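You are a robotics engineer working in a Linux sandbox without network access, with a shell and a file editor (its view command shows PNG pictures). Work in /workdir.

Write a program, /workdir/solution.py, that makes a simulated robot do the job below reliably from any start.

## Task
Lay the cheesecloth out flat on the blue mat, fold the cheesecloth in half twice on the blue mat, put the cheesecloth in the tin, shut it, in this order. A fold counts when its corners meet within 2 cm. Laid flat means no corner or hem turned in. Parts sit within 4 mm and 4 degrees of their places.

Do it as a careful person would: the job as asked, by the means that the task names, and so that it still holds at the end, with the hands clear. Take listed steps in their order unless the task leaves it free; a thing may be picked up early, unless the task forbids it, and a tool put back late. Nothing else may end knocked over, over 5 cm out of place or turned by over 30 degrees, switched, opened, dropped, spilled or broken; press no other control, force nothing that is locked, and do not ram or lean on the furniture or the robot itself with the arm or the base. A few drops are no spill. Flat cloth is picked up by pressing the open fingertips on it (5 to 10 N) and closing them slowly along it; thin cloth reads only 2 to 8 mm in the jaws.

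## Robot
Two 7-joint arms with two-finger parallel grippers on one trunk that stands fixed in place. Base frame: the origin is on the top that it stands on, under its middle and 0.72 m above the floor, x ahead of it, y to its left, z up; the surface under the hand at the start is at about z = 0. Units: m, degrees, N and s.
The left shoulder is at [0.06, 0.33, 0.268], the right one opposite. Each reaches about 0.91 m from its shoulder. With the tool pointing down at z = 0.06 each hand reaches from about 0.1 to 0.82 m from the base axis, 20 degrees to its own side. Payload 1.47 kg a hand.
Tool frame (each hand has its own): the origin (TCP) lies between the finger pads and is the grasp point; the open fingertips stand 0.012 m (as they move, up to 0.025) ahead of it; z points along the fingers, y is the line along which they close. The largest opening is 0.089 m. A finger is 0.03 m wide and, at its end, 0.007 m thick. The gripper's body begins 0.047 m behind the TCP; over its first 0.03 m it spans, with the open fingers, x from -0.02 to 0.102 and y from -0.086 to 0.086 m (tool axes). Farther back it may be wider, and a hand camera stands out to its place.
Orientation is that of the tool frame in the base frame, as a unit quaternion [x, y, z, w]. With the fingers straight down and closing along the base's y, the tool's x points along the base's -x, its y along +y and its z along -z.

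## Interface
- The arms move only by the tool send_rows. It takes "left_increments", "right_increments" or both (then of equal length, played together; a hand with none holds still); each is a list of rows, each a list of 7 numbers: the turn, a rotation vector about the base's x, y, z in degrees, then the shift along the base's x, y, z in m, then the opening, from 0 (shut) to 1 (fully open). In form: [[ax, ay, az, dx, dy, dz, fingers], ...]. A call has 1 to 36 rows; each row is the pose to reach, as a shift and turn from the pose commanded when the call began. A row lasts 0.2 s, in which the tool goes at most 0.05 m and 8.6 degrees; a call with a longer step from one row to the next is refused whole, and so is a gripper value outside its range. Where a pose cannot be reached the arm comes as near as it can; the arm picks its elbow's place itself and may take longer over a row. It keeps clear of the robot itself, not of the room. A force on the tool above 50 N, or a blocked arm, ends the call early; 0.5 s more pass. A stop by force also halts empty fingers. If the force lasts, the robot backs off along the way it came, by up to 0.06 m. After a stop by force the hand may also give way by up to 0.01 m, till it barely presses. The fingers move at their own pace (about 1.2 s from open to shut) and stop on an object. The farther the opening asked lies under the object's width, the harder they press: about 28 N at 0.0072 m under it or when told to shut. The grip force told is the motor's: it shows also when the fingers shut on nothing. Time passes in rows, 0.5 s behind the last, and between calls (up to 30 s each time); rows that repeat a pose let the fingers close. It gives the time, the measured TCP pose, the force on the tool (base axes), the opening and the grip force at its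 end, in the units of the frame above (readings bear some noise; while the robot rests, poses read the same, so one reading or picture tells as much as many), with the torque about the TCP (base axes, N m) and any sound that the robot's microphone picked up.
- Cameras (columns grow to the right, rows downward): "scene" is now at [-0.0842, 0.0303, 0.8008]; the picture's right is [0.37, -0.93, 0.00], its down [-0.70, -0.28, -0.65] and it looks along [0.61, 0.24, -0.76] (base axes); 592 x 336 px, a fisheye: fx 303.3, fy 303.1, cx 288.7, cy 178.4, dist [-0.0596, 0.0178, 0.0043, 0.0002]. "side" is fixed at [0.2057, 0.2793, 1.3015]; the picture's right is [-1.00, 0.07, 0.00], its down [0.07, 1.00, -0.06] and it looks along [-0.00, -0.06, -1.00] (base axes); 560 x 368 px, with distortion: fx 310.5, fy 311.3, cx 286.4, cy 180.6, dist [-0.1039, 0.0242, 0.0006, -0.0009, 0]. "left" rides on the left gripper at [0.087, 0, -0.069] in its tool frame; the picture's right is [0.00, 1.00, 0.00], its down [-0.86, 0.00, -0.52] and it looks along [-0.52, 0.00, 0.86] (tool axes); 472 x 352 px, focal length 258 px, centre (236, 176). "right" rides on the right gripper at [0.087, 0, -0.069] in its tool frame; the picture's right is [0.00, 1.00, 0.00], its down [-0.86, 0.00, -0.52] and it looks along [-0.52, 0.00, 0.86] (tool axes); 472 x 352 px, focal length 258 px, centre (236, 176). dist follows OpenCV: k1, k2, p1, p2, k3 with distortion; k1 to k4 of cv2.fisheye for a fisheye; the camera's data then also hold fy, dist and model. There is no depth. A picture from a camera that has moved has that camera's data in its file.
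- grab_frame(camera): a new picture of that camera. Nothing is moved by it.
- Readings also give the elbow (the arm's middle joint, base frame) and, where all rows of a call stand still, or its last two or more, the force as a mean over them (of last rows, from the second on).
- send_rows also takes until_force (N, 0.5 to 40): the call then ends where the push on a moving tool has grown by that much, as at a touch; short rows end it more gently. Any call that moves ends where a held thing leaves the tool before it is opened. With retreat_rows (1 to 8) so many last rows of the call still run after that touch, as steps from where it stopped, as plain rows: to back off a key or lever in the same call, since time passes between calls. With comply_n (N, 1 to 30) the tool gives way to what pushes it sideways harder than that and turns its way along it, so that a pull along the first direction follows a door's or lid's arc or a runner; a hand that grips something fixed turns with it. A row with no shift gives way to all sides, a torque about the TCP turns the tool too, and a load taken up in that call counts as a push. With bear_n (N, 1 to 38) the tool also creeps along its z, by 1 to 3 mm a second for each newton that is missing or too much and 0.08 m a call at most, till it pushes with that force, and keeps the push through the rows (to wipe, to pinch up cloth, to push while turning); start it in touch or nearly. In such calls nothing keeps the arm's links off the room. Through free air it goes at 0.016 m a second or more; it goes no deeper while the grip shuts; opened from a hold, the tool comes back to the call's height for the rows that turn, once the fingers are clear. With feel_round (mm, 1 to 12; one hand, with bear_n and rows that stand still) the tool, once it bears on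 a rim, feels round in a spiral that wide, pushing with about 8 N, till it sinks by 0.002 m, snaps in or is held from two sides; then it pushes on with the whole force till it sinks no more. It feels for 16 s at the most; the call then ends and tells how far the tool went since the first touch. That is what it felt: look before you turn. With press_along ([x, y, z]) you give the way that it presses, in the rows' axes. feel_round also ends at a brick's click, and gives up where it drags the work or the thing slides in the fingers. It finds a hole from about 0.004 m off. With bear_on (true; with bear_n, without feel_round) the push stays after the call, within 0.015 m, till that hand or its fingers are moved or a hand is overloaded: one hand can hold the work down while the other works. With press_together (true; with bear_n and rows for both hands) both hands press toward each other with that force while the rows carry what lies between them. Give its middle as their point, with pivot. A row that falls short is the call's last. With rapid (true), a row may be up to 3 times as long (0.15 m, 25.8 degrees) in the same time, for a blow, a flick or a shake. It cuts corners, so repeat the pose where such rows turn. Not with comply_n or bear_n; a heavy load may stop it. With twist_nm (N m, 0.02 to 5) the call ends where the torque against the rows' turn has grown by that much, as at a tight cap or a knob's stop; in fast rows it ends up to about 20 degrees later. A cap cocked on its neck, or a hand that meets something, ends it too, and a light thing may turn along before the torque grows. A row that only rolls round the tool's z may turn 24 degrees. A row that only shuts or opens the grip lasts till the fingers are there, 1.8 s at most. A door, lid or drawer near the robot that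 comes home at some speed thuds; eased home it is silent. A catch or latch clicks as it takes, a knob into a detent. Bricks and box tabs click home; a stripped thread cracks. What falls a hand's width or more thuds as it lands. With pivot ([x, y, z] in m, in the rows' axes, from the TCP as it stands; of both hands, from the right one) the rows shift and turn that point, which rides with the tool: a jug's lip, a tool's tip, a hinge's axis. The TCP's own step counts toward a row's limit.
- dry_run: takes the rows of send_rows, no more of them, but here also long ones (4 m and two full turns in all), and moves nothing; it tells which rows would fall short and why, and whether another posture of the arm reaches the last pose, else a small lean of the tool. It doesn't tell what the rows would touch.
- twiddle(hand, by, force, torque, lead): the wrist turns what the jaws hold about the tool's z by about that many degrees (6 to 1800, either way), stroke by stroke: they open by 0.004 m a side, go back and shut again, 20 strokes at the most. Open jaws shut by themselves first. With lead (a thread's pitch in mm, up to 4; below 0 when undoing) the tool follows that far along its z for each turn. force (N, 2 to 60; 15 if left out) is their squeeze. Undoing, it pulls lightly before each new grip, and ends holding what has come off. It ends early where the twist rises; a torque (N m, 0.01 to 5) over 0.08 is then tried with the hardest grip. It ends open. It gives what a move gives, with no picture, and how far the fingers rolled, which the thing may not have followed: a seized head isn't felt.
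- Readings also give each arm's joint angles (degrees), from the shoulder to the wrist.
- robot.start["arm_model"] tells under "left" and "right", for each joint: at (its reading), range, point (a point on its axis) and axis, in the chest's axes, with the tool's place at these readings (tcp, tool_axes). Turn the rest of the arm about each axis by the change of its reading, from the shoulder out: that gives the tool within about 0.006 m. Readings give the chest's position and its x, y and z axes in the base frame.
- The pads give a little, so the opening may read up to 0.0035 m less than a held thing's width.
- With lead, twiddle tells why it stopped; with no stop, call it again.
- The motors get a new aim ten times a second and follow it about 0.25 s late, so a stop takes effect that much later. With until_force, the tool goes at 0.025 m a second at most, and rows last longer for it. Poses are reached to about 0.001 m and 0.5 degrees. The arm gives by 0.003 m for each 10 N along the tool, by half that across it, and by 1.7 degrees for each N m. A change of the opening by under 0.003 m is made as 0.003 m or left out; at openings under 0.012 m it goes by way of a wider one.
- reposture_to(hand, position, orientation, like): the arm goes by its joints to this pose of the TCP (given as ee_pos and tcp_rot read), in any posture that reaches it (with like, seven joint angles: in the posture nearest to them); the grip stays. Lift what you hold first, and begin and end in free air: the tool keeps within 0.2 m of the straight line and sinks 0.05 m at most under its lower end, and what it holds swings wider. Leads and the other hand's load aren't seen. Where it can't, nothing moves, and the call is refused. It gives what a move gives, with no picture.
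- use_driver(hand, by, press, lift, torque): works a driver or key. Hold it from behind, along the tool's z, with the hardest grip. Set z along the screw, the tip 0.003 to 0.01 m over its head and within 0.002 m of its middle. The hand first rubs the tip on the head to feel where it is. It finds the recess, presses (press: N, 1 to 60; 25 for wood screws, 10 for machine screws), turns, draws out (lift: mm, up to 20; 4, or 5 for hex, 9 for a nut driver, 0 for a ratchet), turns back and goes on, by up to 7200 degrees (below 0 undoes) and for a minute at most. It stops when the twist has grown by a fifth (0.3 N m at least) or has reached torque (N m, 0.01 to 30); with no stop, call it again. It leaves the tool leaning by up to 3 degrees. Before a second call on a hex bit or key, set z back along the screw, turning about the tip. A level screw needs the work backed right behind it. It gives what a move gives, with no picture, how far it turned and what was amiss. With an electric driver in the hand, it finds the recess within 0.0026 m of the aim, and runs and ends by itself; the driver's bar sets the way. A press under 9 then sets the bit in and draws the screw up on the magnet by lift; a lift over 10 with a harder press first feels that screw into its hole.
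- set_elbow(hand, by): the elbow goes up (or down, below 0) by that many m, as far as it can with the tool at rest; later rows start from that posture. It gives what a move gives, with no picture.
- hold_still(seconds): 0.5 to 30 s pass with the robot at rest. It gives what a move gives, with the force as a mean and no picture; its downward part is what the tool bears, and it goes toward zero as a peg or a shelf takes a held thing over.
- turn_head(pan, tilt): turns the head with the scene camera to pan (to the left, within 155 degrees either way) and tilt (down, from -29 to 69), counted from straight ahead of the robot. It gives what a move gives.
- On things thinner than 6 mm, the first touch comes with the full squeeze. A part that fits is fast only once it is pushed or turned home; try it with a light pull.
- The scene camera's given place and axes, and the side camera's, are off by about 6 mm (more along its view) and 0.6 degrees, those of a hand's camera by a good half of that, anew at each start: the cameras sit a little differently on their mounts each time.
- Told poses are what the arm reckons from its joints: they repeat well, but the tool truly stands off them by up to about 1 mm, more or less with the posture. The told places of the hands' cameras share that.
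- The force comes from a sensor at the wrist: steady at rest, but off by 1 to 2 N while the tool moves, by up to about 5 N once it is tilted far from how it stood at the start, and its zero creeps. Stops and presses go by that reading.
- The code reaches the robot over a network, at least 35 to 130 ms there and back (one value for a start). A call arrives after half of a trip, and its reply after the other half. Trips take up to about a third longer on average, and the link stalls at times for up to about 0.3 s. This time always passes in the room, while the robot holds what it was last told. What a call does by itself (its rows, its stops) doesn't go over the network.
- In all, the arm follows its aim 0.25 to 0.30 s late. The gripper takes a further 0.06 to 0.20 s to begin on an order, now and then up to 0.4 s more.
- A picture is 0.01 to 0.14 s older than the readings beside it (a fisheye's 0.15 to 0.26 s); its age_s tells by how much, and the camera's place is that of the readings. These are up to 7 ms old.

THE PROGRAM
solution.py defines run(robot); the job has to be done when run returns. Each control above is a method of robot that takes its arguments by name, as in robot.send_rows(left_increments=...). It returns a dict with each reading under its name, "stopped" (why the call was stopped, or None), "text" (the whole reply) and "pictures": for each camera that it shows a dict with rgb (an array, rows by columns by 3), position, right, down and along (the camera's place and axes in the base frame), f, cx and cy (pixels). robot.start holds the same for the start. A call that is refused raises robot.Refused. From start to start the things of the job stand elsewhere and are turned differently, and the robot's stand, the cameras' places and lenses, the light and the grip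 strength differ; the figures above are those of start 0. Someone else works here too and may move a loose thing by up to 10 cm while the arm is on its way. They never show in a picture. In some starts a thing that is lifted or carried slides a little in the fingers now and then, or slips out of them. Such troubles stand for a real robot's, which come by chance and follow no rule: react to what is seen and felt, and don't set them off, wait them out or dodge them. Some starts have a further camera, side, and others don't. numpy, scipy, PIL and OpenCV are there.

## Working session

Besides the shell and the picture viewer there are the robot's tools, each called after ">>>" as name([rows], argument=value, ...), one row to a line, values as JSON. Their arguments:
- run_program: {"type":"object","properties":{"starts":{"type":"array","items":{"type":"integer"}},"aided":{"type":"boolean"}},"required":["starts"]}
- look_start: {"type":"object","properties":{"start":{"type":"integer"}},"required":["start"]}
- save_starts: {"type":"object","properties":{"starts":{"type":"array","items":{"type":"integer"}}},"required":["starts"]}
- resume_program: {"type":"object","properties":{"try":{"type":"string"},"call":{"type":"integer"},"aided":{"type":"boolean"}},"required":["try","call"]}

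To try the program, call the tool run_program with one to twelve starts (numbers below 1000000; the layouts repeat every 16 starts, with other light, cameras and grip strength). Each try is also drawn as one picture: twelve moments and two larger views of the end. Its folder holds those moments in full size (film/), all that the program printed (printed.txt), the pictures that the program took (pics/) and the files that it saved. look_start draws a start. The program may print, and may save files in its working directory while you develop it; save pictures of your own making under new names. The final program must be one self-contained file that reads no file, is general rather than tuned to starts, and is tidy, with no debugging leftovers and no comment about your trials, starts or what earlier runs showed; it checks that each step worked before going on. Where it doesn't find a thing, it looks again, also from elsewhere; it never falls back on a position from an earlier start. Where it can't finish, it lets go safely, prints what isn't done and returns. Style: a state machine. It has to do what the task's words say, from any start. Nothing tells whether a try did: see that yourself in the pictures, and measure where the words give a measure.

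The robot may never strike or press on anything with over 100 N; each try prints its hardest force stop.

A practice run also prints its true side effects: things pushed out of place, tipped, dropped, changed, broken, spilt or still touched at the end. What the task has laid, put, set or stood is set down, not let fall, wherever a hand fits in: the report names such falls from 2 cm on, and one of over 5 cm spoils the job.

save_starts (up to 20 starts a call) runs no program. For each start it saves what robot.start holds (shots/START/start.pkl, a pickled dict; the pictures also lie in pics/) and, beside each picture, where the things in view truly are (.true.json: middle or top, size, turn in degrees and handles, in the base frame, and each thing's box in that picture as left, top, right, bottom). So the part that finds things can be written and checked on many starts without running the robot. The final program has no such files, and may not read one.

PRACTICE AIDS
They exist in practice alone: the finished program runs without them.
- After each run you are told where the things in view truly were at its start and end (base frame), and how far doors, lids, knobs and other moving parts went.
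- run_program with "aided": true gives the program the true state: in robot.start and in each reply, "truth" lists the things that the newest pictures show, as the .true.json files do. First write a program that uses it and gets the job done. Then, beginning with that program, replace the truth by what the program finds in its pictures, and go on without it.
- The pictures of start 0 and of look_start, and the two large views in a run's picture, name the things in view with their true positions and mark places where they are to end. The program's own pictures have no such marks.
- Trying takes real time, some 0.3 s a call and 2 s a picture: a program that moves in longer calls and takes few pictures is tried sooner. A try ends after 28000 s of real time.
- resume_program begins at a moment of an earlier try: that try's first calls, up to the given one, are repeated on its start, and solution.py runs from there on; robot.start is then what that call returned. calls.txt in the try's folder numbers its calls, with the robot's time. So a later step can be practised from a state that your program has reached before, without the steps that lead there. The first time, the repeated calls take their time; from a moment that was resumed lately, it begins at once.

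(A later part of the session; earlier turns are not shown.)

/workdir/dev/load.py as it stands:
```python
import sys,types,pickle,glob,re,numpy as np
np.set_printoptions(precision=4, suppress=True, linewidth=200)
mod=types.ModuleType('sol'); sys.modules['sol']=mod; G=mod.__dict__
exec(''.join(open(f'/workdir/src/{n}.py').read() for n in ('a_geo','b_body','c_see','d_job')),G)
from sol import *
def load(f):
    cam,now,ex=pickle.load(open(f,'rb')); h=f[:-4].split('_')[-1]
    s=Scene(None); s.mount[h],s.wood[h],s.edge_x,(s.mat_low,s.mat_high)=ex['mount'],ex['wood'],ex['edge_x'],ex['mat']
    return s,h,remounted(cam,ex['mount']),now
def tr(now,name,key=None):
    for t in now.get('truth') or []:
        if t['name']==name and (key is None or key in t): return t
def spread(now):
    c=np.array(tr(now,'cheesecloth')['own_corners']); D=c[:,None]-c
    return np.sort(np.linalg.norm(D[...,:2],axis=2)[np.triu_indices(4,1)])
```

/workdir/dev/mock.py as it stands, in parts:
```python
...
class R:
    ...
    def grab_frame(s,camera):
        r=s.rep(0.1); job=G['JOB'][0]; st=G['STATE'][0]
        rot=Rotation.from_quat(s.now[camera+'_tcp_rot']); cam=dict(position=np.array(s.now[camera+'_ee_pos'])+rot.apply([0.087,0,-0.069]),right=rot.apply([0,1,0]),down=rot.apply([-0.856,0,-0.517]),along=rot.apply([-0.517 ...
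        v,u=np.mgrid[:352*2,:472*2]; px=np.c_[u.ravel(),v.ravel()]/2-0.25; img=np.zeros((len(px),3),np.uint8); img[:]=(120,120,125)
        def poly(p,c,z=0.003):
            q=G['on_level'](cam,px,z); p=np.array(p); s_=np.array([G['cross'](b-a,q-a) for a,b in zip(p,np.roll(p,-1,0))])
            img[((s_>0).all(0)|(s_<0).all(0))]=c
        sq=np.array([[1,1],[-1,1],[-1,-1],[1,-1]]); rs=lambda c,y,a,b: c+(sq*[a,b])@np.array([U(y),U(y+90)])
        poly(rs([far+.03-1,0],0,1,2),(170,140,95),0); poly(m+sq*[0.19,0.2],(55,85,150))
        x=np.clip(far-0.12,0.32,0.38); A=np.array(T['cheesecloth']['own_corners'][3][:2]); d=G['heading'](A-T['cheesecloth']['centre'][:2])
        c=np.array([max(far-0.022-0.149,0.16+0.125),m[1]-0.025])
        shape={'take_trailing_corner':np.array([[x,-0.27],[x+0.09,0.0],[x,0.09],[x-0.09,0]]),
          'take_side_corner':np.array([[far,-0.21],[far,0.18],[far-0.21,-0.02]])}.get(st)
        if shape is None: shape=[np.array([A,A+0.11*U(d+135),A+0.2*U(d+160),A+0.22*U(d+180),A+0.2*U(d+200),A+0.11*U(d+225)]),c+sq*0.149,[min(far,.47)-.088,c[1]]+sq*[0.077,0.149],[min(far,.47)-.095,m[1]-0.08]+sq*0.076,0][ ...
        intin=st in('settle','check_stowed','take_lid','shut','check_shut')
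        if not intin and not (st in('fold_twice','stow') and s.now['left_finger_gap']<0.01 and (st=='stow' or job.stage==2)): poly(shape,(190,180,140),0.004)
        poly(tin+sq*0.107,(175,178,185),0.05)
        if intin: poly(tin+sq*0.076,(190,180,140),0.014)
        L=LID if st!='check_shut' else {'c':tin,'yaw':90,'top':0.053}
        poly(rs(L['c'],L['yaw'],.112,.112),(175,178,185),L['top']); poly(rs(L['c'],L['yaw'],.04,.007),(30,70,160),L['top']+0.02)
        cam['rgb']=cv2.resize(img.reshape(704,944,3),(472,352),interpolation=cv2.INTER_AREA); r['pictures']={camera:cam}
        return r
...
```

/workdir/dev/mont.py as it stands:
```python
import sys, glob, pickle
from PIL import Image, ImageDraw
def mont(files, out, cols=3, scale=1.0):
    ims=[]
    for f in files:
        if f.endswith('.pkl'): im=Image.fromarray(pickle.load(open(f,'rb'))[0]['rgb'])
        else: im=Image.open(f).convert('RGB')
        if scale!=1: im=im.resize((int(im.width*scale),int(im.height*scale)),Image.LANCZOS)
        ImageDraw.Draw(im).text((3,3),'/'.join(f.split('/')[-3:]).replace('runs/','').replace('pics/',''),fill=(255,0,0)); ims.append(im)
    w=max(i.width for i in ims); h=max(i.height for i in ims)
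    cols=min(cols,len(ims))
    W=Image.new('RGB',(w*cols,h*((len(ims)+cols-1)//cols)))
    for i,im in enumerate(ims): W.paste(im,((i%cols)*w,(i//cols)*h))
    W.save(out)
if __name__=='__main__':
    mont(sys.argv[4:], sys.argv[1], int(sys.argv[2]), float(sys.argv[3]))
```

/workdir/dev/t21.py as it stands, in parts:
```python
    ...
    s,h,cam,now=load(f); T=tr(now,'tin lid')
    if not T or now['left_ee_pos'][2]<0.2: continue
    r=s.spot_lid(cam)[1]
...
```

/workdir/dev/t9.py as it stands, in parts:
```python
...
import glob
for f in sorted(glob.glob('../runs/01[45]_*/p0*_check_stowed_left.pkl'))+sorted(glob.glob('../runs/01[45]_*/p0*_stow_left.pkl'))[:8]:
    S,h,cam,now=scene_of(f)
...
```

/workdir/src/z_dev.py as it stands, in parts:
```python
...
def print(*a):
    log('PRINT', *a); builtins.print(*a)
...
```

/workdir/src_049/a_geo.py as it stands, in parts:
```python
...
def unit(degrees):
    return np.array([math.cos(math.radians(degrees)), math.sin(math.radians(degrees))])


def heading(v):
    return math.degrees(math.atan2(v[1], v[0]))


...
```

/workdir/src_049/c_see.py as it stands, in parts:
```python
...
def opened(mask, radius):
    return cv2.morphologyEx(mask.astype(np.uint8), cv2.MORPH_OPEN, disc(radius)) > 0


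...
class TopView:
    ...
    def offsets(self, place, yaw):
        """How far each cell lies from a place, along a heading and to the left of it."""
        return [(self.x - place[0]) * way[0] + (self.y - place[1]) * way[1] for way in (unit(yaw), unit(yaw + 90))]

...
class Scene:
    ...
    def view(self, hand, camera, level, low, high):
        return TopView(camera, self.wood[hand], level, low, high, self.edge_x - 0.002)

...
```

View /workdir/pics/m.png

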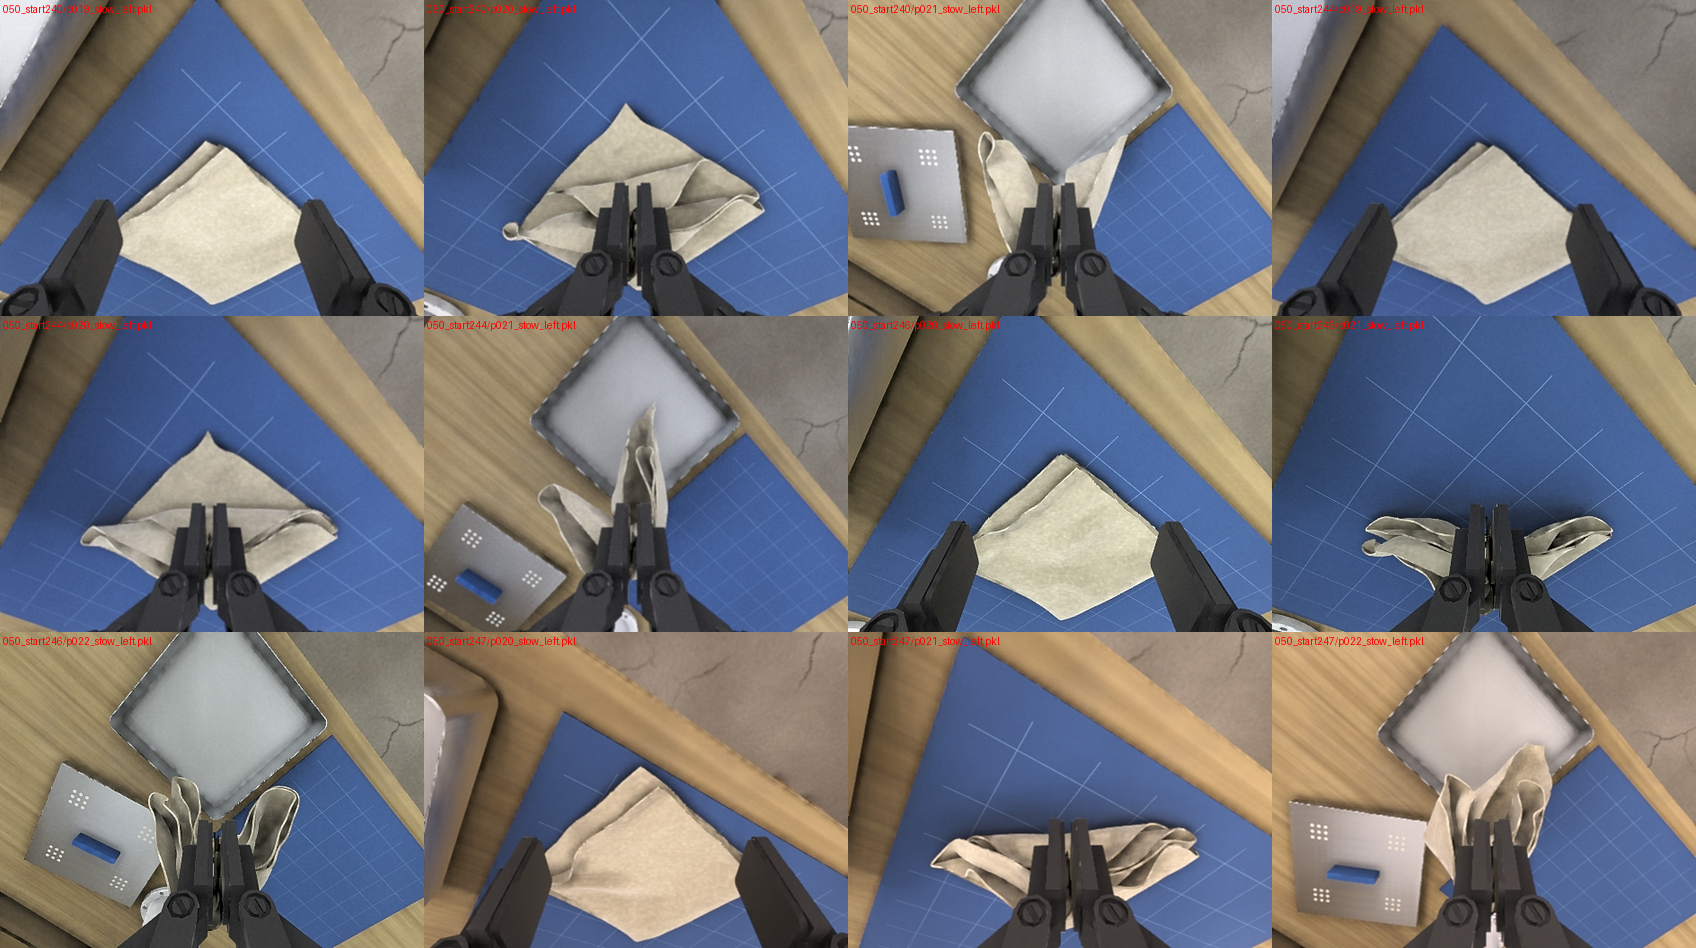

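```bash
cd /workdir/dev; cat > t33.py <<'EOF'
from load import *
for d in sorted(glob.glob('/workdir/runs/049_*')+glob.glob('/workdir/runs/050_*')+glob.glob('/workdir/runs/05[1-9]_*')):
    fs=sorted(glob.glob(d+'/p0*_stow_left.pkl')); prev=None
    P=[(f,pickle.load(open(f,'rb'))[1]) for f in fs]
    for i,(f,now) in enumerate(P):
        pos=np.array(now['left_ee_pos'])
        if now['left_finger_gap']>0.08 and pos[2]<0.1:
            rot=Rotation.from_quat(now['left_tcp_rot']); out=rot.apply([1,0,0])[:2]; side=unit(heading(out)+90)
            c=np.array(tr(now,'cheesecloth')['own_corners']); 
            rel=lambda c: np.c_[(c[:,:2]-pos[:2])@out,(c[:,:2]-pos[:2])@side,c[:,2]]*1e3
            s=f'{d[14:]} {rel(c).round().astype(int).tolist()}'
            if i+1<len(P) and P[i+1][1]['left_finger_gap']<0.02:
                n2=P[i+1][1]; c2=np.array(tr(n2,'cheesecloth')['own_corners']); s+=f" g{n2['left_finger_gap']} z {(c2[:,2]*1e3).round()}"
                if i+2<len(P): s+=f" {(np.array(tr(P[i+2][1],'cheesecloth')['own_corners'])[:,2]*1e3).round()}"
                sc,h,cam,_=load(P[i+1][0]); v=sc.view('left',cam,0.004,pos[:2]-0.1,pos[:2]+0.1); al,ac=v.offsets(pos[:2],heading(out))
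                m=opened((v.blue>0.1)&(v.blue<0.3)&v.seen,2)&(np.abs(ac)<0.012); s+=f' far {al[m].max()*1e3 if m.any() else -99:.0f} seen {al[v.seen&(np.abs(ac)<0.005)].min()*1e3:.0f}'
            print(s.replace(', ',','))
EOF
python3 t33.py
```

```text
049_start221 [[6,-2,14],[-25,17,6],[10,-1,4],[7,1,11]] g0.0048 z [71. 21. 55. 65.] [283.  51. 268. 277.] far -10 seen -94
049_start222 [[-1,-3,4],[2,-8,4],[8,-5,10],[-4,-12,9]] g0.004 z [63. 65. 73. 73.] [273. 276. 284. 283.] far -99 seen -82
049_start224 [[2,-1,4],[6,-6,6],[8,-7,8],[2,-10,9]]
049_start224 [[8,0,4],[14,-4,4],[10,-2,19],[5,-8,14]] g0.0046 z [62. 56. 68. 72.] [271. 266. 279. 281.] far -99 seen -86
049_start225 [[10,1,5],[4,-4,12],[1,9,4],[9,-4,4]] g0.0044 z [70. 71. 60. 69.] [283. 282. 270. 280.] far -99 seen -93
049_start228 [[-5,-7,4],[2,-8,5],[10,-1,6],[5,2,20]]
049_start228 [[0,-1,4],[3,-4,6],[13,-1,11],[4,4,26]]
049_start228 [[0,-6,4],[2,-6,6],[12,-5,12],[0,-2,29]]
049_start230 [[0,-3,4],[2,-7,4],[9,-1,13],[-3,-13,10]]
049_start230 [[7,-9,4],[10,-7,5],[12,-5,20],[5,-8,9]]
049_start230 [[5,-10,5],[9,-6,5],[16,3,13],[3,-5,10]]
049_start230 [[6,-12,7],[10,-9,5],[18,0,11],[4,-5,10]]
049_start230 [[4,-13,11],[7,-9,10],[16,0,12],[3,-8,14]]
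049_start230 [[5,-12,9],[8,-8,9],[18,0,12],[3,-7,12]] g0.0064 z [60. 57. 74. 66.] [272. 270. 288. 278.] far -99 seen -95
049_start231 [[1,4,5],[2,-2,6],[5,-1,8],[-5,1,10]]
049_start231 [[8,6,6],[12,-2,9],[11,-6,16],[-2,2,16]]
049_start231 [[7,1,8],[12,-5,11],[10,-4,21],[3,-2,20]]
049_start231 [[8,2,5],[13,-3,13],[10,-1,24],[3,-5,20]] g0.0038 z [65. 64. 79. 73.] [276. 277. 290. 282.] far -99 seen -89
050_start240 [[5,-2,4],[6,-7,5],[14,3,14],[11,-11,17]] g0.0037 z [ 4. 57. 77. 82.] [ 23.  43. 286. 292.] far -4 seen -86
050_start241 [[19,2,6],[17,4,11],[13,-3,21],[10,3,4]] g0.0044 z [60. 67. 94.  4.] far 8 seen -86
050_start242 [[-10,-9,4],[-6,-17,4],[16,3,6],[3,-17,16]] g0.0039 z [56. 56. 73. 81.] [262. 264. 284. 290.] far -99 seen -129
050_start243 [[-14,-18,4],[-9,-23,5],[15,1,8],[14,-7,12]] g0.0045 z [ 4.  5. 67. 74.] [ 38.  35. 279. 284.] far -16 seen -96
050_start244 [[2,2,4],[4,0,5],[15,3,12],[14,-8,18]] g0.0037 z [ 4. 57. 72. 76.] [ 27. 266. 281. 284.] far -6 seen -89
050_start246 [[13,4,4],[14,-1,5],[19,2,14],[10,-9,17]] g0.004 z [55. 55. 81. 87.] [267. 267. 293. 298.] far -99 seen -76
050_start247 [[-1,-1,4],[3,-11,6],[17,1,12],[5,-12,17]] g0.0032 z [55. 57. 78. 73.] [ 25. 265. 287. 282.] far -99 seen -66
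050_start249 [[7,-9,4],[6,-9,6],[15,-1,19],[10,-6,21]] g0.0043 z [ 5. 58. 73. 78.] [ 49. 270. 286. 289.] far 1 seen -99
050_start253 [[1,4,4],[5,-7,4],[18,-2,12],[6,-7,16]] g0.0049 z [54. 53. 67. 77.] [266. 266. 281. 296.] far -99 seen -115
050_start254 [[9,-2,4],[10,-6,4],[17,-2,17],[6,-6,20]] g0.0044 z [50. 54. 82. 85.] [263. 267. 295. 296.] far -99 seen -130
```

```bash
cd /workdir; ls runs/050_start243/p0{0,1,2}*.pkl | sed -n 10,26p; python3 dev/mont.py pics/m.png 5 0.8 $(for n in 243 246 244 253; do ls runs/050_start$n/p0*fold_twice_left.pkl | head -3; ls runs/050_start$n/p0*assess_left.pkl | head -2; done); grep -A22 "== fold_twice" runs/050_start243/log.txt | head -24 | cut -c1-200
```

```text
runs/050_start243/p010_take_trailing_corner_left.pkl
runs/050_start243/p011_take_side_corner_left.pkl
runs/050_start243/p012_assess_right.pkl
runs/050_start243/p013_assess_left.pkl
runs/050_start243/p014_fold_twice_left.pkl
runs/050_start243/p015_fold_twice_left.pkl
runs/050_start243/p016_fold_twice_left.pkl
runs/050_start243/p017_assess_left.pkl
runs/050_start243/p018_stow_left.pkl
runs/050_start243/p019_stow_left.pkl
runs/050_start243/p020_stow_left.pkl
runs/050_start243/p021_stow_left.pkl
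runs/050_start243/p022_settle_left.pkl
runs/050_start243/p023_settle_left.pkl
runs/050_start243/p024_assess_left.pkl
runs/050_start243/p025_take_trailing_corner_right.pkl
runs/050_start243/p026_take_trailing_corner_left.pkl
160.1 == fold_twice (stage 2; call 75)
166.9 pic 14 fold_twice own [[0.44, 0.383, 0.004], [0.446, 0.384, 0.004], [0.448, 0.089, 0.009], [0.445, 0.088, 0.004]] open 0.5 top 0.018
     B([0.3688 0.2115] yaw 90.2 0.2491 x 0.1647 top 0.0000) fill 0.708 sight 0.51 sides [0.179 0.248 0.157 0.171]
RES rub lr hand [0.435 0.134 0.005] [0.444 0.38  0.004] [[6, -1, 0], [5, -249, 11], [2, -247, 1]] 2D 249 3D 249 g 0.004 0.0067 12.4 [0.12, 0.07, 0.01]
     scoop 0.004 left [0.435  0.1343 0.0045]
     scoop 0.0067 right [0.3267 0.136  0.0078]
     room 0.050
174.8 pic 15 fold_twice own [[0.444, 0.38, 0.004], [0.45, 0.379, 0.004], [0.446, 0.176, 0.063], [0.442, 0.178, 0.053]] open 0.36 top 0.078
176.8 pic 16 fold_twice own [[0.444, 0.38, 0.004], [0.45, 0.379, 0.004], [0.447, 0.286, 0.08], [0.443, 0.284, 0.07]] open 0.24 top 0.098
     B([0.369  0.3067] yaw 180.0 0.1680 x 0.1520 top 0.0000) fill 0.658 sight 0.67 sides [0.162 0.163 0.102 0.129]
RES presmooth hand [0.434 0.404 0.06 ] [0.441 0.388 0.004] [[7, 0, 1], [-1, 31, 5], [-11, 24, 8]] 2D 32 3D 32 g 0.0395 0.04 0.4 [-0.03, 0.02, 0.0]
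RES rub l hand [0.429 0.361 0.005] [0.448 0.394 0.004] [[7, 0, 1], [-1, 33, 4], [-12, 25, 10]] 2D 34 3D 34 g 0.0393 0.04 7.0 [0.02, 0.04, 0.0]
RES folded hand [0.427 0.361 0.092] [0.448 0.395 0.004] [[7, 0, 1], [7, 34, 4], [12, 27, 8]] 2D 35 3D 35 g 0.0413 0.04 0.3 [0.0, 0.05, 0.0]
194.1 == assess (stage 3; call 95)
200.2 pic 17 assess own [[0.448, 0.395, 0.004], [0.455, 0.395, 0.005], [0.455, 0.429, 0.008], [0.46, 0.422, 0.012]] open 0.29 top 0.02
     B([0.382  0.3482] yaw 90.0 0.1670 x 0.1580 top 0.0000) fill 0.954 sight 1.00 sides [0.148 0.161 0.154 0.155]
     crease 0.000 blunt 0.008
     crease 0.000 blunt 0.008
200.2 == stow (stage 3; call 99)
202.6 pic 18 stow own [[0.448, 0.395, 0.004], [0.455, 0.395, 0.005], [0.455, 0.429, 0.008], [0.46, 0.422, 0.012]] open 0.29 top 0.02
     tin (B([0.3525 0.5888] yaw 180.0 0.2150 x 0.2140 top 0.0000), B([0.3523 0.5887] yaw 0.0 0.2155 x 0.2155 top 0.0000))
205.9 pic 19 stow own [[0.448, 0.395, 0.004], [0.455, 0.395, 0.005], [0.455, 0.429, 0.008], [0.46, 0.422, 0.012]] open 0.29 top 0.02
     B([0.3775 0.3372] yaw 90.0 0.1810 x 0.1630 top 0.0000) fill 0.852 sight 0.74 sides [0.148 0.146 0.112 0.182]
--
```

View /workdir/pics/m.png

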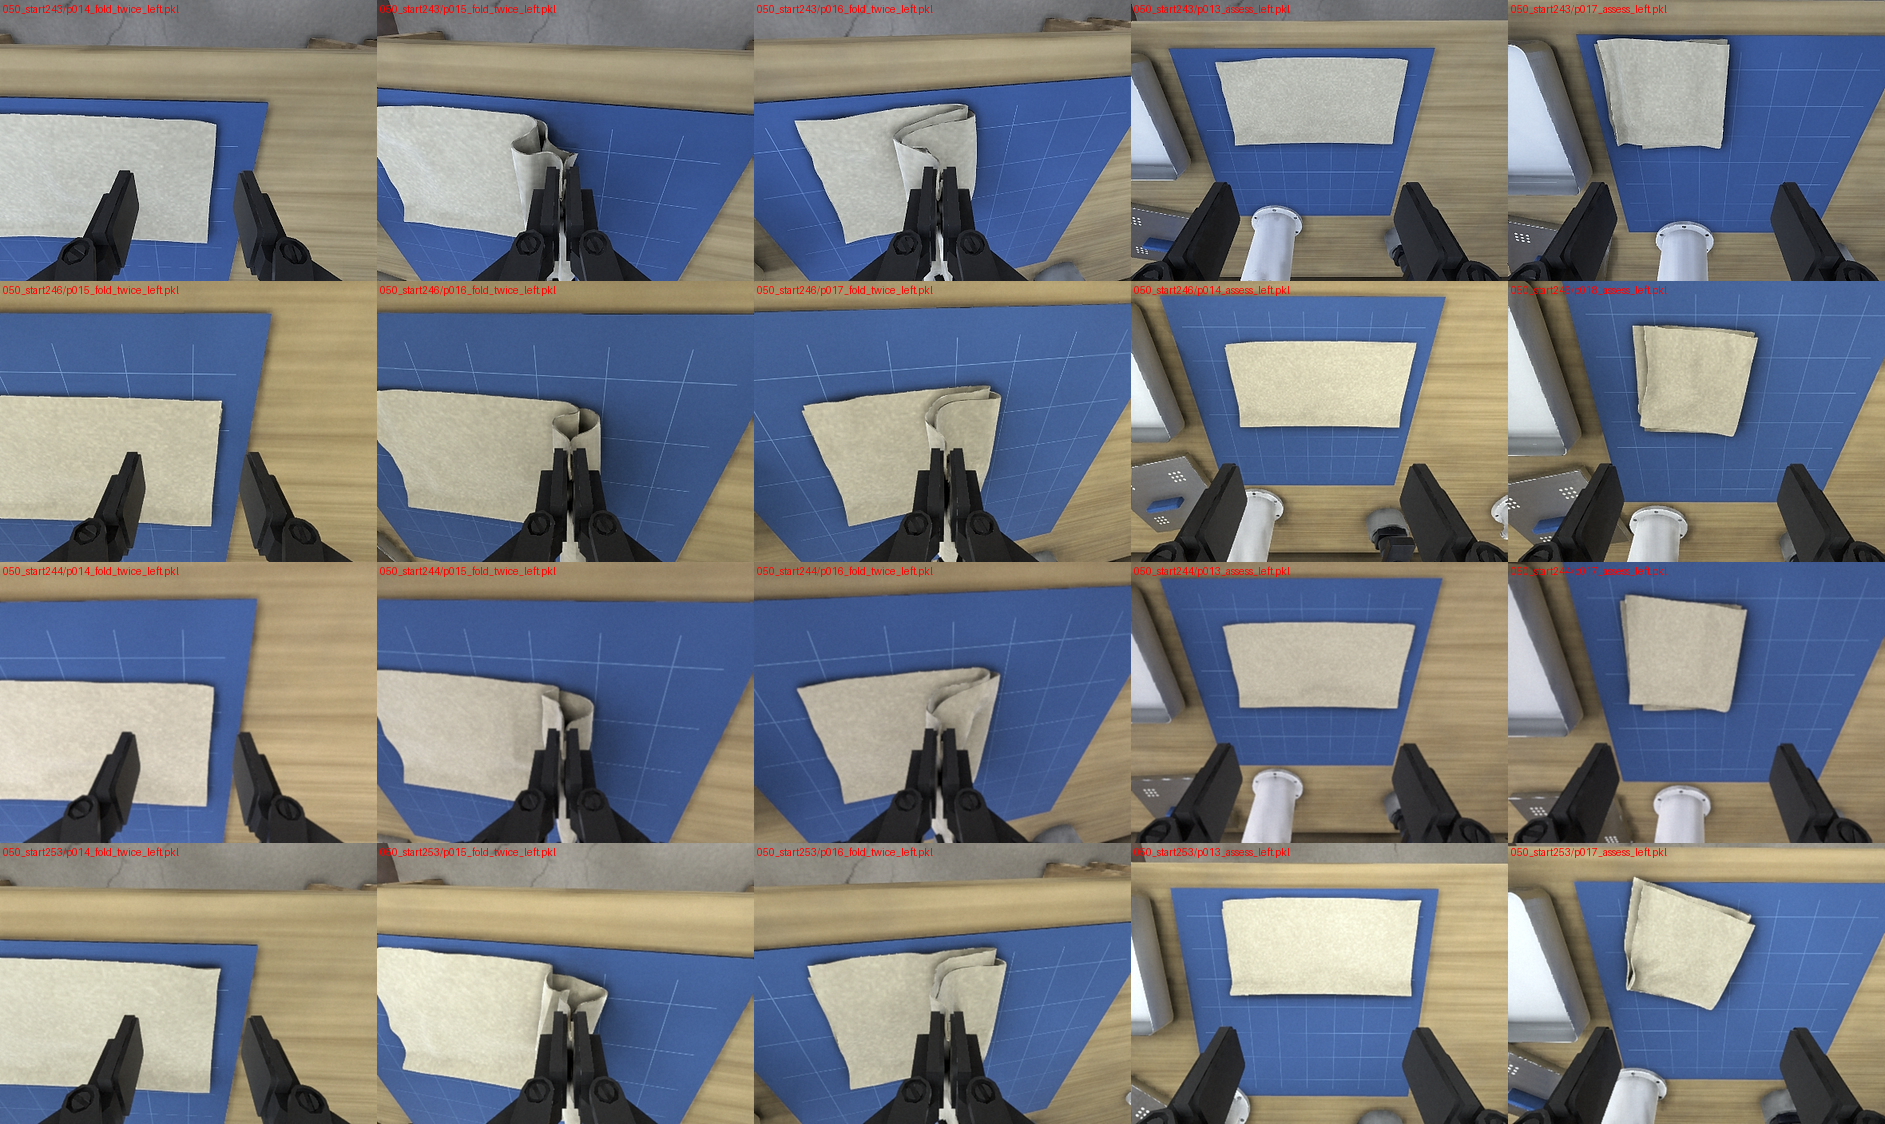

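```bash
cd /workdir; for n in 241 245 252; do echo "== $n"; grep -E "==|span|pinch|PRINT|note|blunt|assess own" runs/050_start$n/log.txt | cut -c1-190 | sed -n '3,34p'; done
```

```text
== 241
37.2 pic 9 assess own [[0.127, -0.19, 0.001], [0.116, -0.099, 0.001], [0.158, -0.024, 0.002], [0.363, -0.167, 0.001]] open 0.37 top 0.059
37.2 == take_heap (stage 0; call 21)
     pinch {'right': 0.0028}
53.4 == draw_out (stage 0; call 26)
61.6 == take_trailing_corner (stage 0; call 28)
     pinch {'left': 0.0028}
     span 0.371
82.1 == halve (stage 0; call 36)
94.0 == take_side_corner (stage 0; call 40)
     pinch {'left': 0.0028}
110.2 == lay (stage 0; call 46)
     span 0.213
127.2 == assess (stage 1; call 53)
137.1 pic 12 assess own [[0.118, 0.422, 0.004], [0.411, 0.446, 0.004], [0.419, 0.151, 0.008], [0.123, 0.147, 0.004]] open 0.97 top 0.02
138.1 pic 13 assess own [[0.118, 0.422, 0.004], [0.411, 0.446, 0.004], [0.419, 0.151, 0.008], [0.123, 0.147, 0.004]] open 0.97 top 0.02
     crease 0.011 blunt 0.026
138.1 == mend (stage 1; call 60)
143.6 note ["left hand out of reach, approached as far as the arm can: row 1 (row 1: the arm would meet the robot's body; short by 0.008 m and 3.0 degrees)"]
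144.7 note ["stopped in row 2 (left hand): the force on the tool passed its limit at 59 N (the readings are from after the stop) (hand on the robot's body); the commanded pose is now the mea
PRINT mend: the left hand fell short of [0.14 0.35 0.08]
144.7 == recover (stage 1; call 63)
145.9 == assess (stage 1; call 64)
151.8 pic 14 assess own [[0.118, 0.422, 0.004], [0.411, 0.446, 0.004], [0.419, 0.151, 0.008], [0.123, 0.147, 0.004]] open 0.97 top 0.02
152.9 pic 15 assess own [[0.118, 0.422, 0.004], [0.411, 0.446, 0.004], [0.419, 0.151, 0.008], [0.123, 0.147, 0.004]] open 0.97 top 0.02
     crease 0.000 blunt 0.024
152.9 == mend (stage 1; call 69)
158.3 note ["left hand out of reach, approached as far as the arm can: row 1 (row 1: the arm would meet the robot's body; short by 0.009 m and 4.0 degrees)"]
159.4 note ["stopped in row 2 (left hand): the force on the tool passed its limit at 62 N (the readings are from after the stop) (hand on the robot's body); the commanded pose is now the mea
PRINT mend: the left hand fell short of [0.14 0.35 0.08]
159.4 == recover (stage 1; call 72)
160.7 == assess (stage 1; call 73)
166.6 pic 16 assess own [[0.118, 0.422, 0.004], [0.411, 0.446, 0.004], [0.419, 0.151, 0.008], [0.123, 0.147, 0.004]] open 0.97 top 0.02
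== 245
36.4 pic 9 assess own [[0.289, -0.142, 0.009], [0.271, -0.061, 0.001], [0.341, -0.014, 0.001], [0.516, -0.133, 0.012]] open 0.34 top 0.055
38.1 pic 10 assess own [[0.289, -0.142, 0.009], [0.271, -0.061, 0.001], [0.341, -0.014, 0.001], [0.516, -0.133, 0.012]] open 0.34 top 0.055
38.1 == take_heap (stage 0; call 23)
     pinch {'right': 0.0026}
53.8 == draw_out (stage 0; call 28)
61.9 == take_trailing_corner (stage 0; call 30)
     pinch {'left': 0.0023}
     span 0.332
90.3 == draw_out (stage 0; call 42)
97.8 == take_trailing_corner (stage 0; call 44)
     pinch {'left': 0.0036}
     span 0.320
122.1 == draw_out (stage 0; call 56)
129.5 == take_trailing_corner (stage 0; call 58)
     pinch {'left': 0.0026}
     span 0.356
151.1 == halve (stage 0; call 66)
160.4 == take_side_corner (stage 0; call 70)
     pinch {'left': 0.0026}
174.5 == lay (stage 0; call 76)
     span 0.213
192.1 == assess (stage 1; call 83)
196.1 pic 15 assess own [[0.198, 0.373, 0.004], [0.437, 0.318, 0.008], [0.493, 0.083, 0.004], [0.198, 0.081, 0.004]] open 0.96 top 0.013
     crease 0.034 blunt 0.045
PRINT assess: the cloth does not lie as it should
196.1 == recover (stage 0; call 86)
196.1 == assess (stage 0; call 86)
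197.3 pic 16 assess own [[0.198, 0.373, 0.004], [0.437, 0.318, 0.008], [0.493, 0.083, 0.004], [0.198, 0.081, 0.004]] open 0.96 top 0.013
     crease 0.036 blunt 0.045
197.3 == take_heap (stage 0; call 88)
     pinch {'right': 0.0026}
213.5 == draw_out (stage 0; call 93)
== 252
36.8 pic 9 assess own [[0.076, -0.124, 0.002], [0.077, -0.037, 0.001], [0.181, 0.001, 0.001], [0.295, -0.201, 0.002]] open 0.35 top 0.058
36.8 == take_heap (stage 0; call 21)
     pinch {'right': 0.0027}
53.9 == draw_out (stage 0; call 26)
62.9 == take_trailing_corner (stage 0; call 28)
     pinch {'left': 0.0035}
     span 0.341
84.4 == halve (stage 0; call 36)
93.8 == take_side_corner (stage 0; call 40)
     pinch {'left': 0.0027}
107.5 == lay (stage 0; call 46)
     span 0.211
124.3 == assess (stage 1; call 53)
134.0 pic 12 assess own [[0.122, 0.427, 0.005], [0.413, 0.445, 0.014], [0.42, 0.151, 0.004], [0.126, 0.147, 0.004]] open 0.98 top 0.017
135.0 pic 13 assess own [[0.122, 0.427, 0.005], [0.413, 0.445, 0.014], [0.42, 0.151, 0.004], [0.126, 0.147, 0.004]] open 0.98 top 0.017
     crease 0.000 blunt 0.023
135.0 == mend (stage 1; call 60)
138.1 note ["left hand out of reach, approached as far as the arm can: row 4 (row 4: the arm would meet the robot's body; short by 0.021 m and 5.0 degrees)"]
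138.9 note ["left hand out of reach, approached as far as the arm can: row 1 (row 1: the arm would meet the robot's body; short by 0.019 m and 5.0 degrees)"]
PRINT mend: the left hand fell short of [0.14 0.36 0.08]
138.9 == recover (stage 1; call 62)
138.9 == assess (stage 1; call 62)
140.3 pic 14 assess own [[0.122, 0.427, 0.005], [0.413, 0.445, 0.014], [0.42, 0.151, 0.004], [0.126, 0.147, 0.004]] open 0.98 top 0.017
141.3 pic 15 assess own [[0.122, 0.427, 0.005], [0.413, 0.445, 0.014], [0.42, 0.151, 0.004], [0.126, 0.147, 0.004]] open 0.98 top 0.017
     crease 0.000 blunt 0.023
141.3 == mend (stage 1; call 66)
142.9 note ["left hand out of reach, approached as far as the arm can: row 4 (row 4: the arm would meet the robot's body; short by 0.021 m and 5.0 degrees)"]
143.8 note ["left hand out of reach, approached as far as the arm can: row 1 (row 1: the arm would meet the robot's body; short by 0.02 m and 5.0 degrees)"]
PRINT mend: the left hand fell short of [0.14 0.36 0.08]
143.8 == recover (stage 1; call 68)
143.8 == assess (stage 1; call 68)
145.2 pic 16 assess own [[0.122, 0.427, 0.005], [0.413, 0.445, 0.014], [0.42, 0.151, 0.004], [0.126, 0.147, 0.004]] open 0.98 top 0.017
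```

```bash
cd /workdir; python3 dev/mont.py pics/m.png 5 0.8 $(for n in 241 245 252; do ls runs/050_start$n/p0*.pkl | grep -v survey | head -5; done)
```

```text
(no output)
```

View /workdir/pics/m.png

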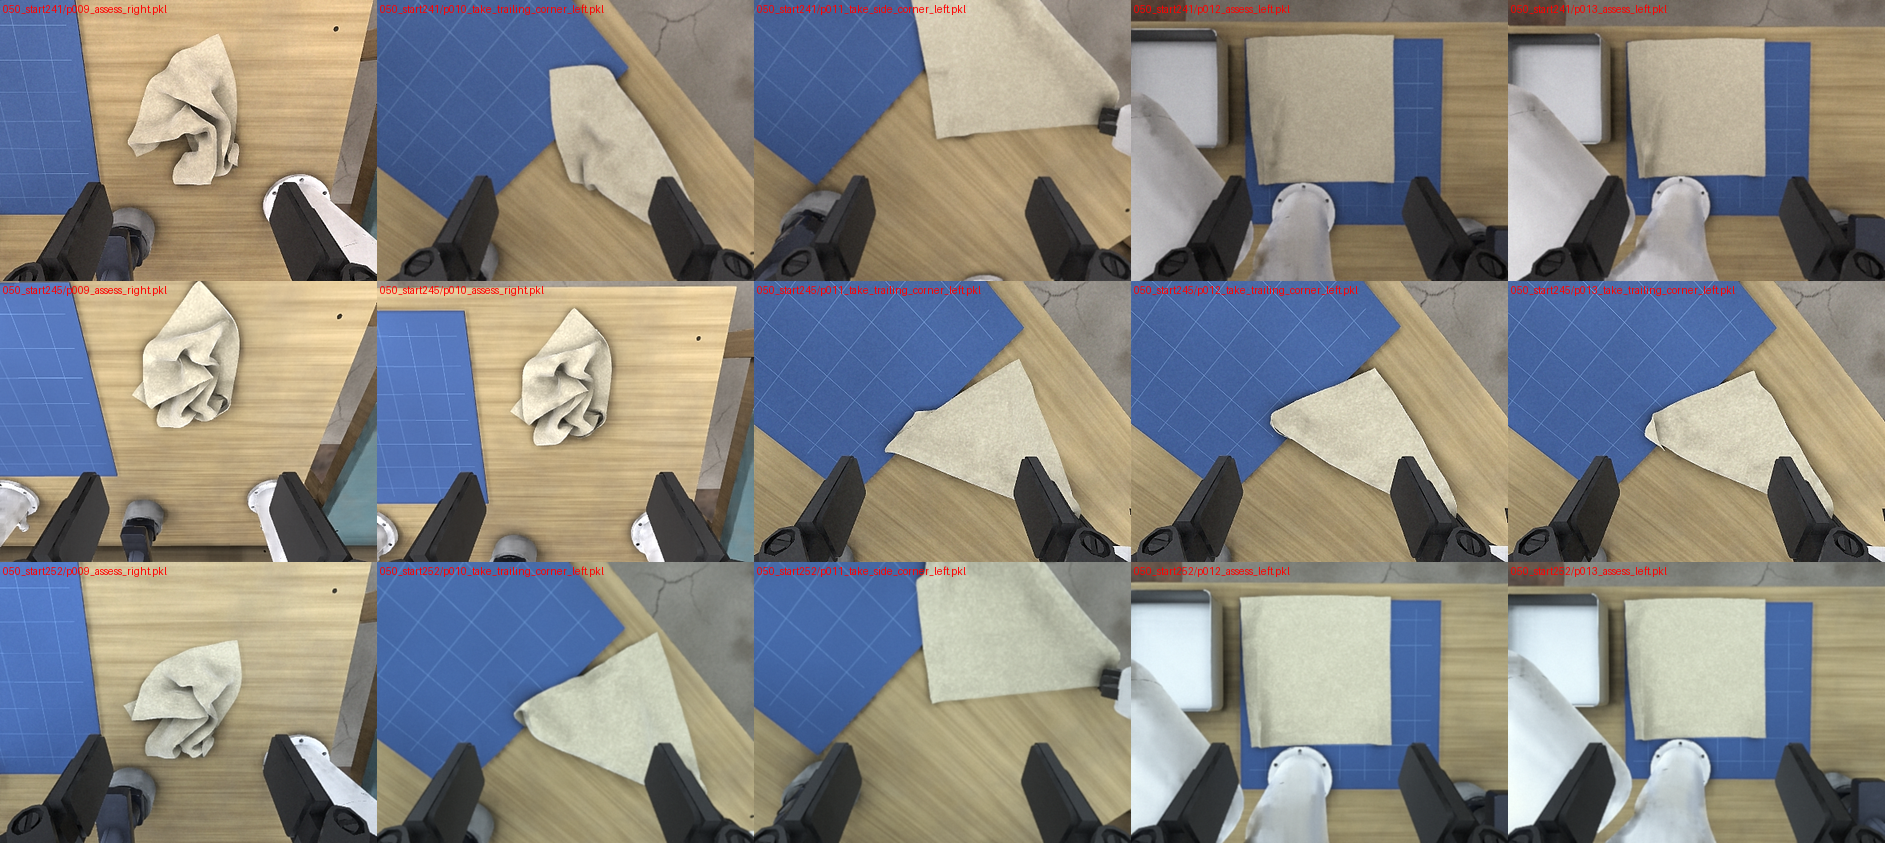

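```bash
cd /workdir; grep -n -B14 -A6 "upper arm" runs/050_start252/moves.txt | sed -E 's/F\[[^]]*\]//g' | cut -c1-250; grep -E "lay" runs/050_start241/moves.txt | head -8 | cut -c1-330; grep -E "lay" runs/049_start225/moves.txt | head -8 | tail -4| cut -c1-330
```

```text
121-235.8 +2.1 send_rows move<carry<lay | l [0.4896 0.3964 0.2433] -180 [-0.  0.] g2.4 J[45, -13, -49, 119, -10, 70, 0]  | r [0.4909 0.1901 0.242 ] -181 [10. -0.] g2.7 J[58, 38, -8, 59, -4, 77, 54] 
122-240.2 +4.4 send_rows move<carry<lay | l [0.1605 0.3953 0.0274] -180 [-35.  -0.] g2.4 J[30, -21, -51, 167, -26, 66, 5]  | r [0.1597 0.1904 0.0283] -180 [-0.  0.] g2.7 J[78, 25, 1, 114, 0, 40, 79] 
123-241.5 +1.3 send_rows move<carry<lay | l [0.1411 0.3956 0.019 ] -180 [-40.   0.] g2.7 J[33, -13, -52, 166, -22, 64, 3]  | r [0.1404 0.1898 0.009 ] -180 [-0. -0.] g2.7 J[80, 27, 1, 115, -1, 38, 82] 
124-244.1 +2.6 send_rows rub<lay | l [0.1376 0.4153 0.0154] -180 [-40.  -0.] g40.5 J[31, -11, -55, 166, -24, 63, -1]  | r [0.1398 0.1709 0.0038] -180 [0. 0.] g39.7 J[80, 25, 1, 120, -1, 35, 82] 
125-246.0 +1.9 send_rows move<withdraw<lay | l [0.1675 0.4485 0.1057] -180 [-16. -18.] g40.5 J[7, -51, -54, 159, -30, 85, -15]  | r [0.1397 0.1702 0.0928] -180 [-0. -0.] g39.7 J[79, 15, 2, 118, -1, 48, 82] 
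126-249.5 +3.5 reposture_to reposture<go<park<find_cloth<assess | r [ 0.4003 -0.4196  0.1996] -180 [-0. -0.] g39.7 J[-14, -23, -1, 140, 0, 63, -14] 
127-251.1 +1.6 send_rows set_grips<go<park<find_cloth<assess | r [ 0.4003 -0.4196  0.1995] -180 [-0. -0.] g88.3 J[-14, -23, -1, 140, 0, 63, -14] 
128-254.6 +3.5 reposture_to reposture<go<look<find_cloth<assess | l [0.1917 0.2922 0.2951] -180 [30.  0.] g40.5 J[140, -92, 1, 152, -30, 140, 120] 
129-256.2 +1.6 send_rows set_grips<go<look<find_cloth<assess | l [0.1919 0.2925 0.295 ] -180 [30. -0.] g88.8 J[139, -93, 1, 152, -30, 140, 119] 
130-256.2 +0.0 grab_frame picture<camera<look<find_cloth<assess
131-257.1 +0.9 send_rows move<go<look<find_cloth<assess | l [0.1735 0.3117 0.3251] -180 [30. -0.] g88.8 J[137, -88, 5, 146, -25, 142, 119] 
132-257.1 +0.0 grab_frame picture<camera<look<find_cloth<assess
133-258.9 +1.8 send_rows move<go<look<find_cloth<assess | l [0.1836 0.3111 0.2614] -180 [30.  0.] g88.8 J[126, -101, 6, 159, -27, 136, 107]  left hand out of reach, approached as far as the arm can: row 3 (row 3: the arm would meet the robot's body; 
134-259.8 +0.9 send_rows arrive<move<go<look<find_cloth | l [0.1834 0.3112 0.2615] -180 [30.  0.] g88.8 J[126, -101, 6, 159, -27, 136, 107]  left hand out of reach, approached as far as the arm can: row 1 (row 1: the arm would meet the robot's body; 
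135:263.6 +3.8 send_rows move<go<park<find_cloth<assess | l [0.2134 0.3471 0.2515] -176 [25. -1.] g88.8 J[31, -110, -8, 167, -21, 100, 28]  the left upper arm leant on something, up to 82 N stopped in row 3 (left hand): the arm was blocked (upper arm
136:265.9 +2.3 reposture_to reposture<go<park<find_cloth<assess | l [0.2163 0.35   0.2592] -176 [25.  1.] g88.8 J[31, -106, -8, 165, -22, 99, 29]  the left upper arm leant on something, up to 105 N stopped (left hand): the arm was blocked (upper arm 
137:268.3 +2.4 reposture_to reposture<go<park<find_cloth<assess | l [0.2196 0.3502 0.2663] -175 [24.  2.] g88.8 J[32, -103, -8, 163, -22, 98, 30]  the left upper arm leant on something, up to 80 N stopped (left hand): the arm was blocked (upper arm o
138-271.1 +2.8 send_rows move<go<look<find_cloth<assess | r [ 0.3081 -0.151   0.2663] -180 [-0. -0.] g88.3 J[2, -38, 25, 137, 16, 80, 20] 
139-271.1 +0.0 grab_frame picture<camera<look<find_cloth<assess
140:273.6 +2.5 reposture_to reposture<go<park<find_cloth<assess | l [0.2241 0.3524 0.2746] -174 [23.  3.] g88.8 J[33, -98, -8, 161, -23, 98, 31]  the left upper arm leant on something, up to 81 N stopped (left hand): the arm was blocked (upper arm on
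141-276.0 +2.4 reposture_to reposture<go<look<find_cloth<assess | r [0.1734 0.1899 0.2772] -180 [15. -0.] g88.3 J[83, 8, 2, 96, -16, 75, 89] 
142-276.0 +0.0 grab_frame picture<camera<look<find_cloth<assess
143-277.1 +1.1 send_rows free_hands_plainly<clear<recover<recover | l [0.2239 0.3525 0.2745] -174 [23.  3.] g88.8 J[32, -98, -8, 161, -23, 98, 31]  | r [0.1737 0.1894 0.2767] -180 [15. -0.] g88.3 J[83, 8, 2, 96, -16, 74, 89] 
144-280.7 +3.6 reposture_to reposture<go<park<find_cloth<assess | r [ 0.4006 -0.4194  0.1997] -180 [ 0. -0.] g88.3 J[-14, -23, -1, 140, 0, 63, -15] 
145:283.1 +2.4 reposture_to reposture<go<park<find_cloth<assess | l [0.2318 0.3553 0.2843] -173 [21.  5.] g88.8 J[31, -92, -8, 158, -23, 96, 31]  the left upper arm leant on something, up to 63 N stopped (left hand): the arm was blocked; the commande
146-285.6 +2.5 reposture_to reposture<go<park<find_cloth<assess | l [0.3797 0.5606 0.1995] -150 [ 0. -0.] g88.8 J[-34, -14, -1, 132, 0, 62, -6] 
147-288.4 +2.8 send_rows move<go<look<find_cloth<assess | r [ 0.3087 -0.1503  0.2663] -180 [0. 0.] g88.3 J[2, -38, 25, 136, 16, 80, 20] 
148-288.4 +0.0 grab_frame picture<camera<look<find_cloth<assess
149-291.3 +2.9 send_rows move<reposture<go<look<find_cloth | r [0.1791 0.1775 0.2758] -180 [14. -0.] g88.3 J[-27, -30, 93, 98, 18, 75, 64]  right hand out of reach, approached as far as the arm can: row 10 (row 10: the arm would meet the other arm; s
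150-292.9 +1.6 send_rows arrive<move<reposture<go<look | r [0.1792 0.1777 0.2757] -180 [14. -0.] g88.3 J[-27, -30, 93, 99, 18, 75, 64]  right hand out of reach, approached as far as the arm can: row 1 (row 1: the arm would meet the other arm; short b
151-296.4 +3.5 reposture_to reposture<hover<pinch<take_heap | r [0.2669 0.1777 0.0975] -270 [-0.  0.] g88.3 J[68, 22, 0, 107, 0, 52, 158] 
113.2 +3.0 send_rows move<carry<lay | l [0.3692 0.3377 0.2901] -181 [-5.  0.] g2.8 J[40, -34, -30, 128, -15, 88, 15] F[-0.5, -0.5, -0.6] | r [0.3711 0.1486 0.2898] -181 [ 0. -0.] g2.8 J[41, 20, 21, 78, -7, 83, 63] F[0.5, 0.0, -0.4]
114.8 +1.6 send_rows move<stretch<lay | l [0.3696 0.3492 0.2901] -181 [-5.  0.] g2.8 J[39, -34, -31, 128, -16, 88, 13] F[-0.4, -2.4, -0.4] | r [0.3708 0.1366 0.2917] -181 [0. 0.] g2.8 J[39, 17, 21, 82, -6, 82, 61] F[-0.1, 2.2, 0.1] stopped in row 5 (right hand): the force on the tool changed by as much as was asked; the commande
116.9 +2.1 send_rows move<carry<lay | l [0.4901 0.397  0.2429] -181 [-0.  0.] g2.8 J[43, -12, -48, 119, -10, 70, -2] F[0.1, -0.4, -0.6] | r [0.4902 0.1887 0.2417] -181 [10. -0.] g2.8 J[44, 38, 17, 59, -19, 78, 61] F[0.3, 0.2, -0.2]
121.4 +4.5 send_rows move<carry<lay | l [0.1595 0.3962 0.0277] -181 [-35.   0.] g2.8 J[27, -20, -48, 167, -25, 65, 3] F[-0.4, -0.1, -0.1] | r [0.1601 0.1903 0.0285] -181 [0. 0.] g2.8 J[57, 27, 23, 114, -16, 42, 91] F[-0.2, 0.3, 0.2]
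122.7 +1.3 send_rows move<carry<lay | l [0.1407 0.3963 0.0182] -181 [-40.   0.] g2.8 J[30, -13, -49, 167, -22, 63, 1] F[-0.7, -0.1, -0.3] | r [0.1403 0.1889 0.0083] -181 [-0.  0.] g2.8 J[60, 29, 22, 115, -17, 39, 94] F[0.4, -0.1, 0.2]
125.3 +2.6 send_rows rub<lay | l [0.1355 0.4167 0.0119] -181 [-40.   0.] g40.4 J[27, -10, -51, 166, -24, 61, -2] F[0.5, -0.6, 3.3] | r [0.1397 0.1695 0.004 ] -181 [-0. -0.] g39.6 J[59, 27, 23, 120, -17, 36, 94] F[0.5, 1.1, 2.2]
127.2 +1.9 send_rows move<withdraw<lay | l [0.164  0.4506 0.1013] -181 [-16. -19.] g40.0 J[4, -49, -54, 160, -29, 84, -18] F[-0.4, 0.2, -0.4] | r [0.1392 0.1692 0.0928] -181 [-0. -0.] g40.0 J[56, 16, 27, 118, -10, 48, 89] F[0.2, 0.2, -0.1]
285.5 +3.8 send_rows move<carry<lay | l [0.3692 0.3378 0.2894] -179 [-5.  0.] g2.8 J[40, -35, -31, 128, -16, 88, 17] F[-0.5, -0.6, -0.5] | r [0.3719 0.1474 0.2908] -186 [-0. -0.] g2.8 J[61, 19, -6, 78, 2, 83, 61] F[0.0, -0.1, 0.1]
118.7 +1.3 send_rows move<carry<lay | l [0.1404 0.3963 0.019 ] -180 [-40.  -0.] g3.0 J[32, -14, -52, 167, -23, 64, 3] F[0.3, 0.1, -0.1] | r [0.1394 0.1891 0.0092] -181 [-0.  0.] g3.0 J[60, 29, 23, 115, -17, 39, 94] F[0.3, -0.1, 0.0]
121.3 +2.6 send_rows rub<lay | l [0.1354 0.4159 0.0136] -179 [-40.  -0.] g40.0 J[29, -11, -54, 166, -25, 62, 0] F[0.6, -0.2, 0.3] | r [0.1394 0.1702 0.0038] -181 [-0.  0.] g39.6 J[58, 27, 23, 120, -17, 36, 94] F[-0.1, 1.0, 3.1]
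123.0 +1.7 send_rows move<withdraw<lay | l [0.1651 0.4502 0.1028] -179 [-16. -18.] g40.0 J[6, -51, -54, 160, -30, 84, -15] F[0.3, 0.3, 0.0] | r [0.1396 0.1697 0.0917] -181 [-0. -0.] g39.6 J[56, 16, 27, 117, -10, 48, 89] F[0.4, 0.0, -0.4]
187.3 +1.8 send_rows move<check_layers<fold_twice | l [0.3814 0.1665 0.0529] -179 [-0. 10.] g6.3 J[23, -1, 8, 145, -12, 42, 41] F[0.3, -0.2, 0.1] | r [0.2704 0.1616 0.058 ] 1 [14. 10.] g4.1 J[64, 16, 5, 127, -26, 24, -90] F[0.3, 0.3, -0.4]
```

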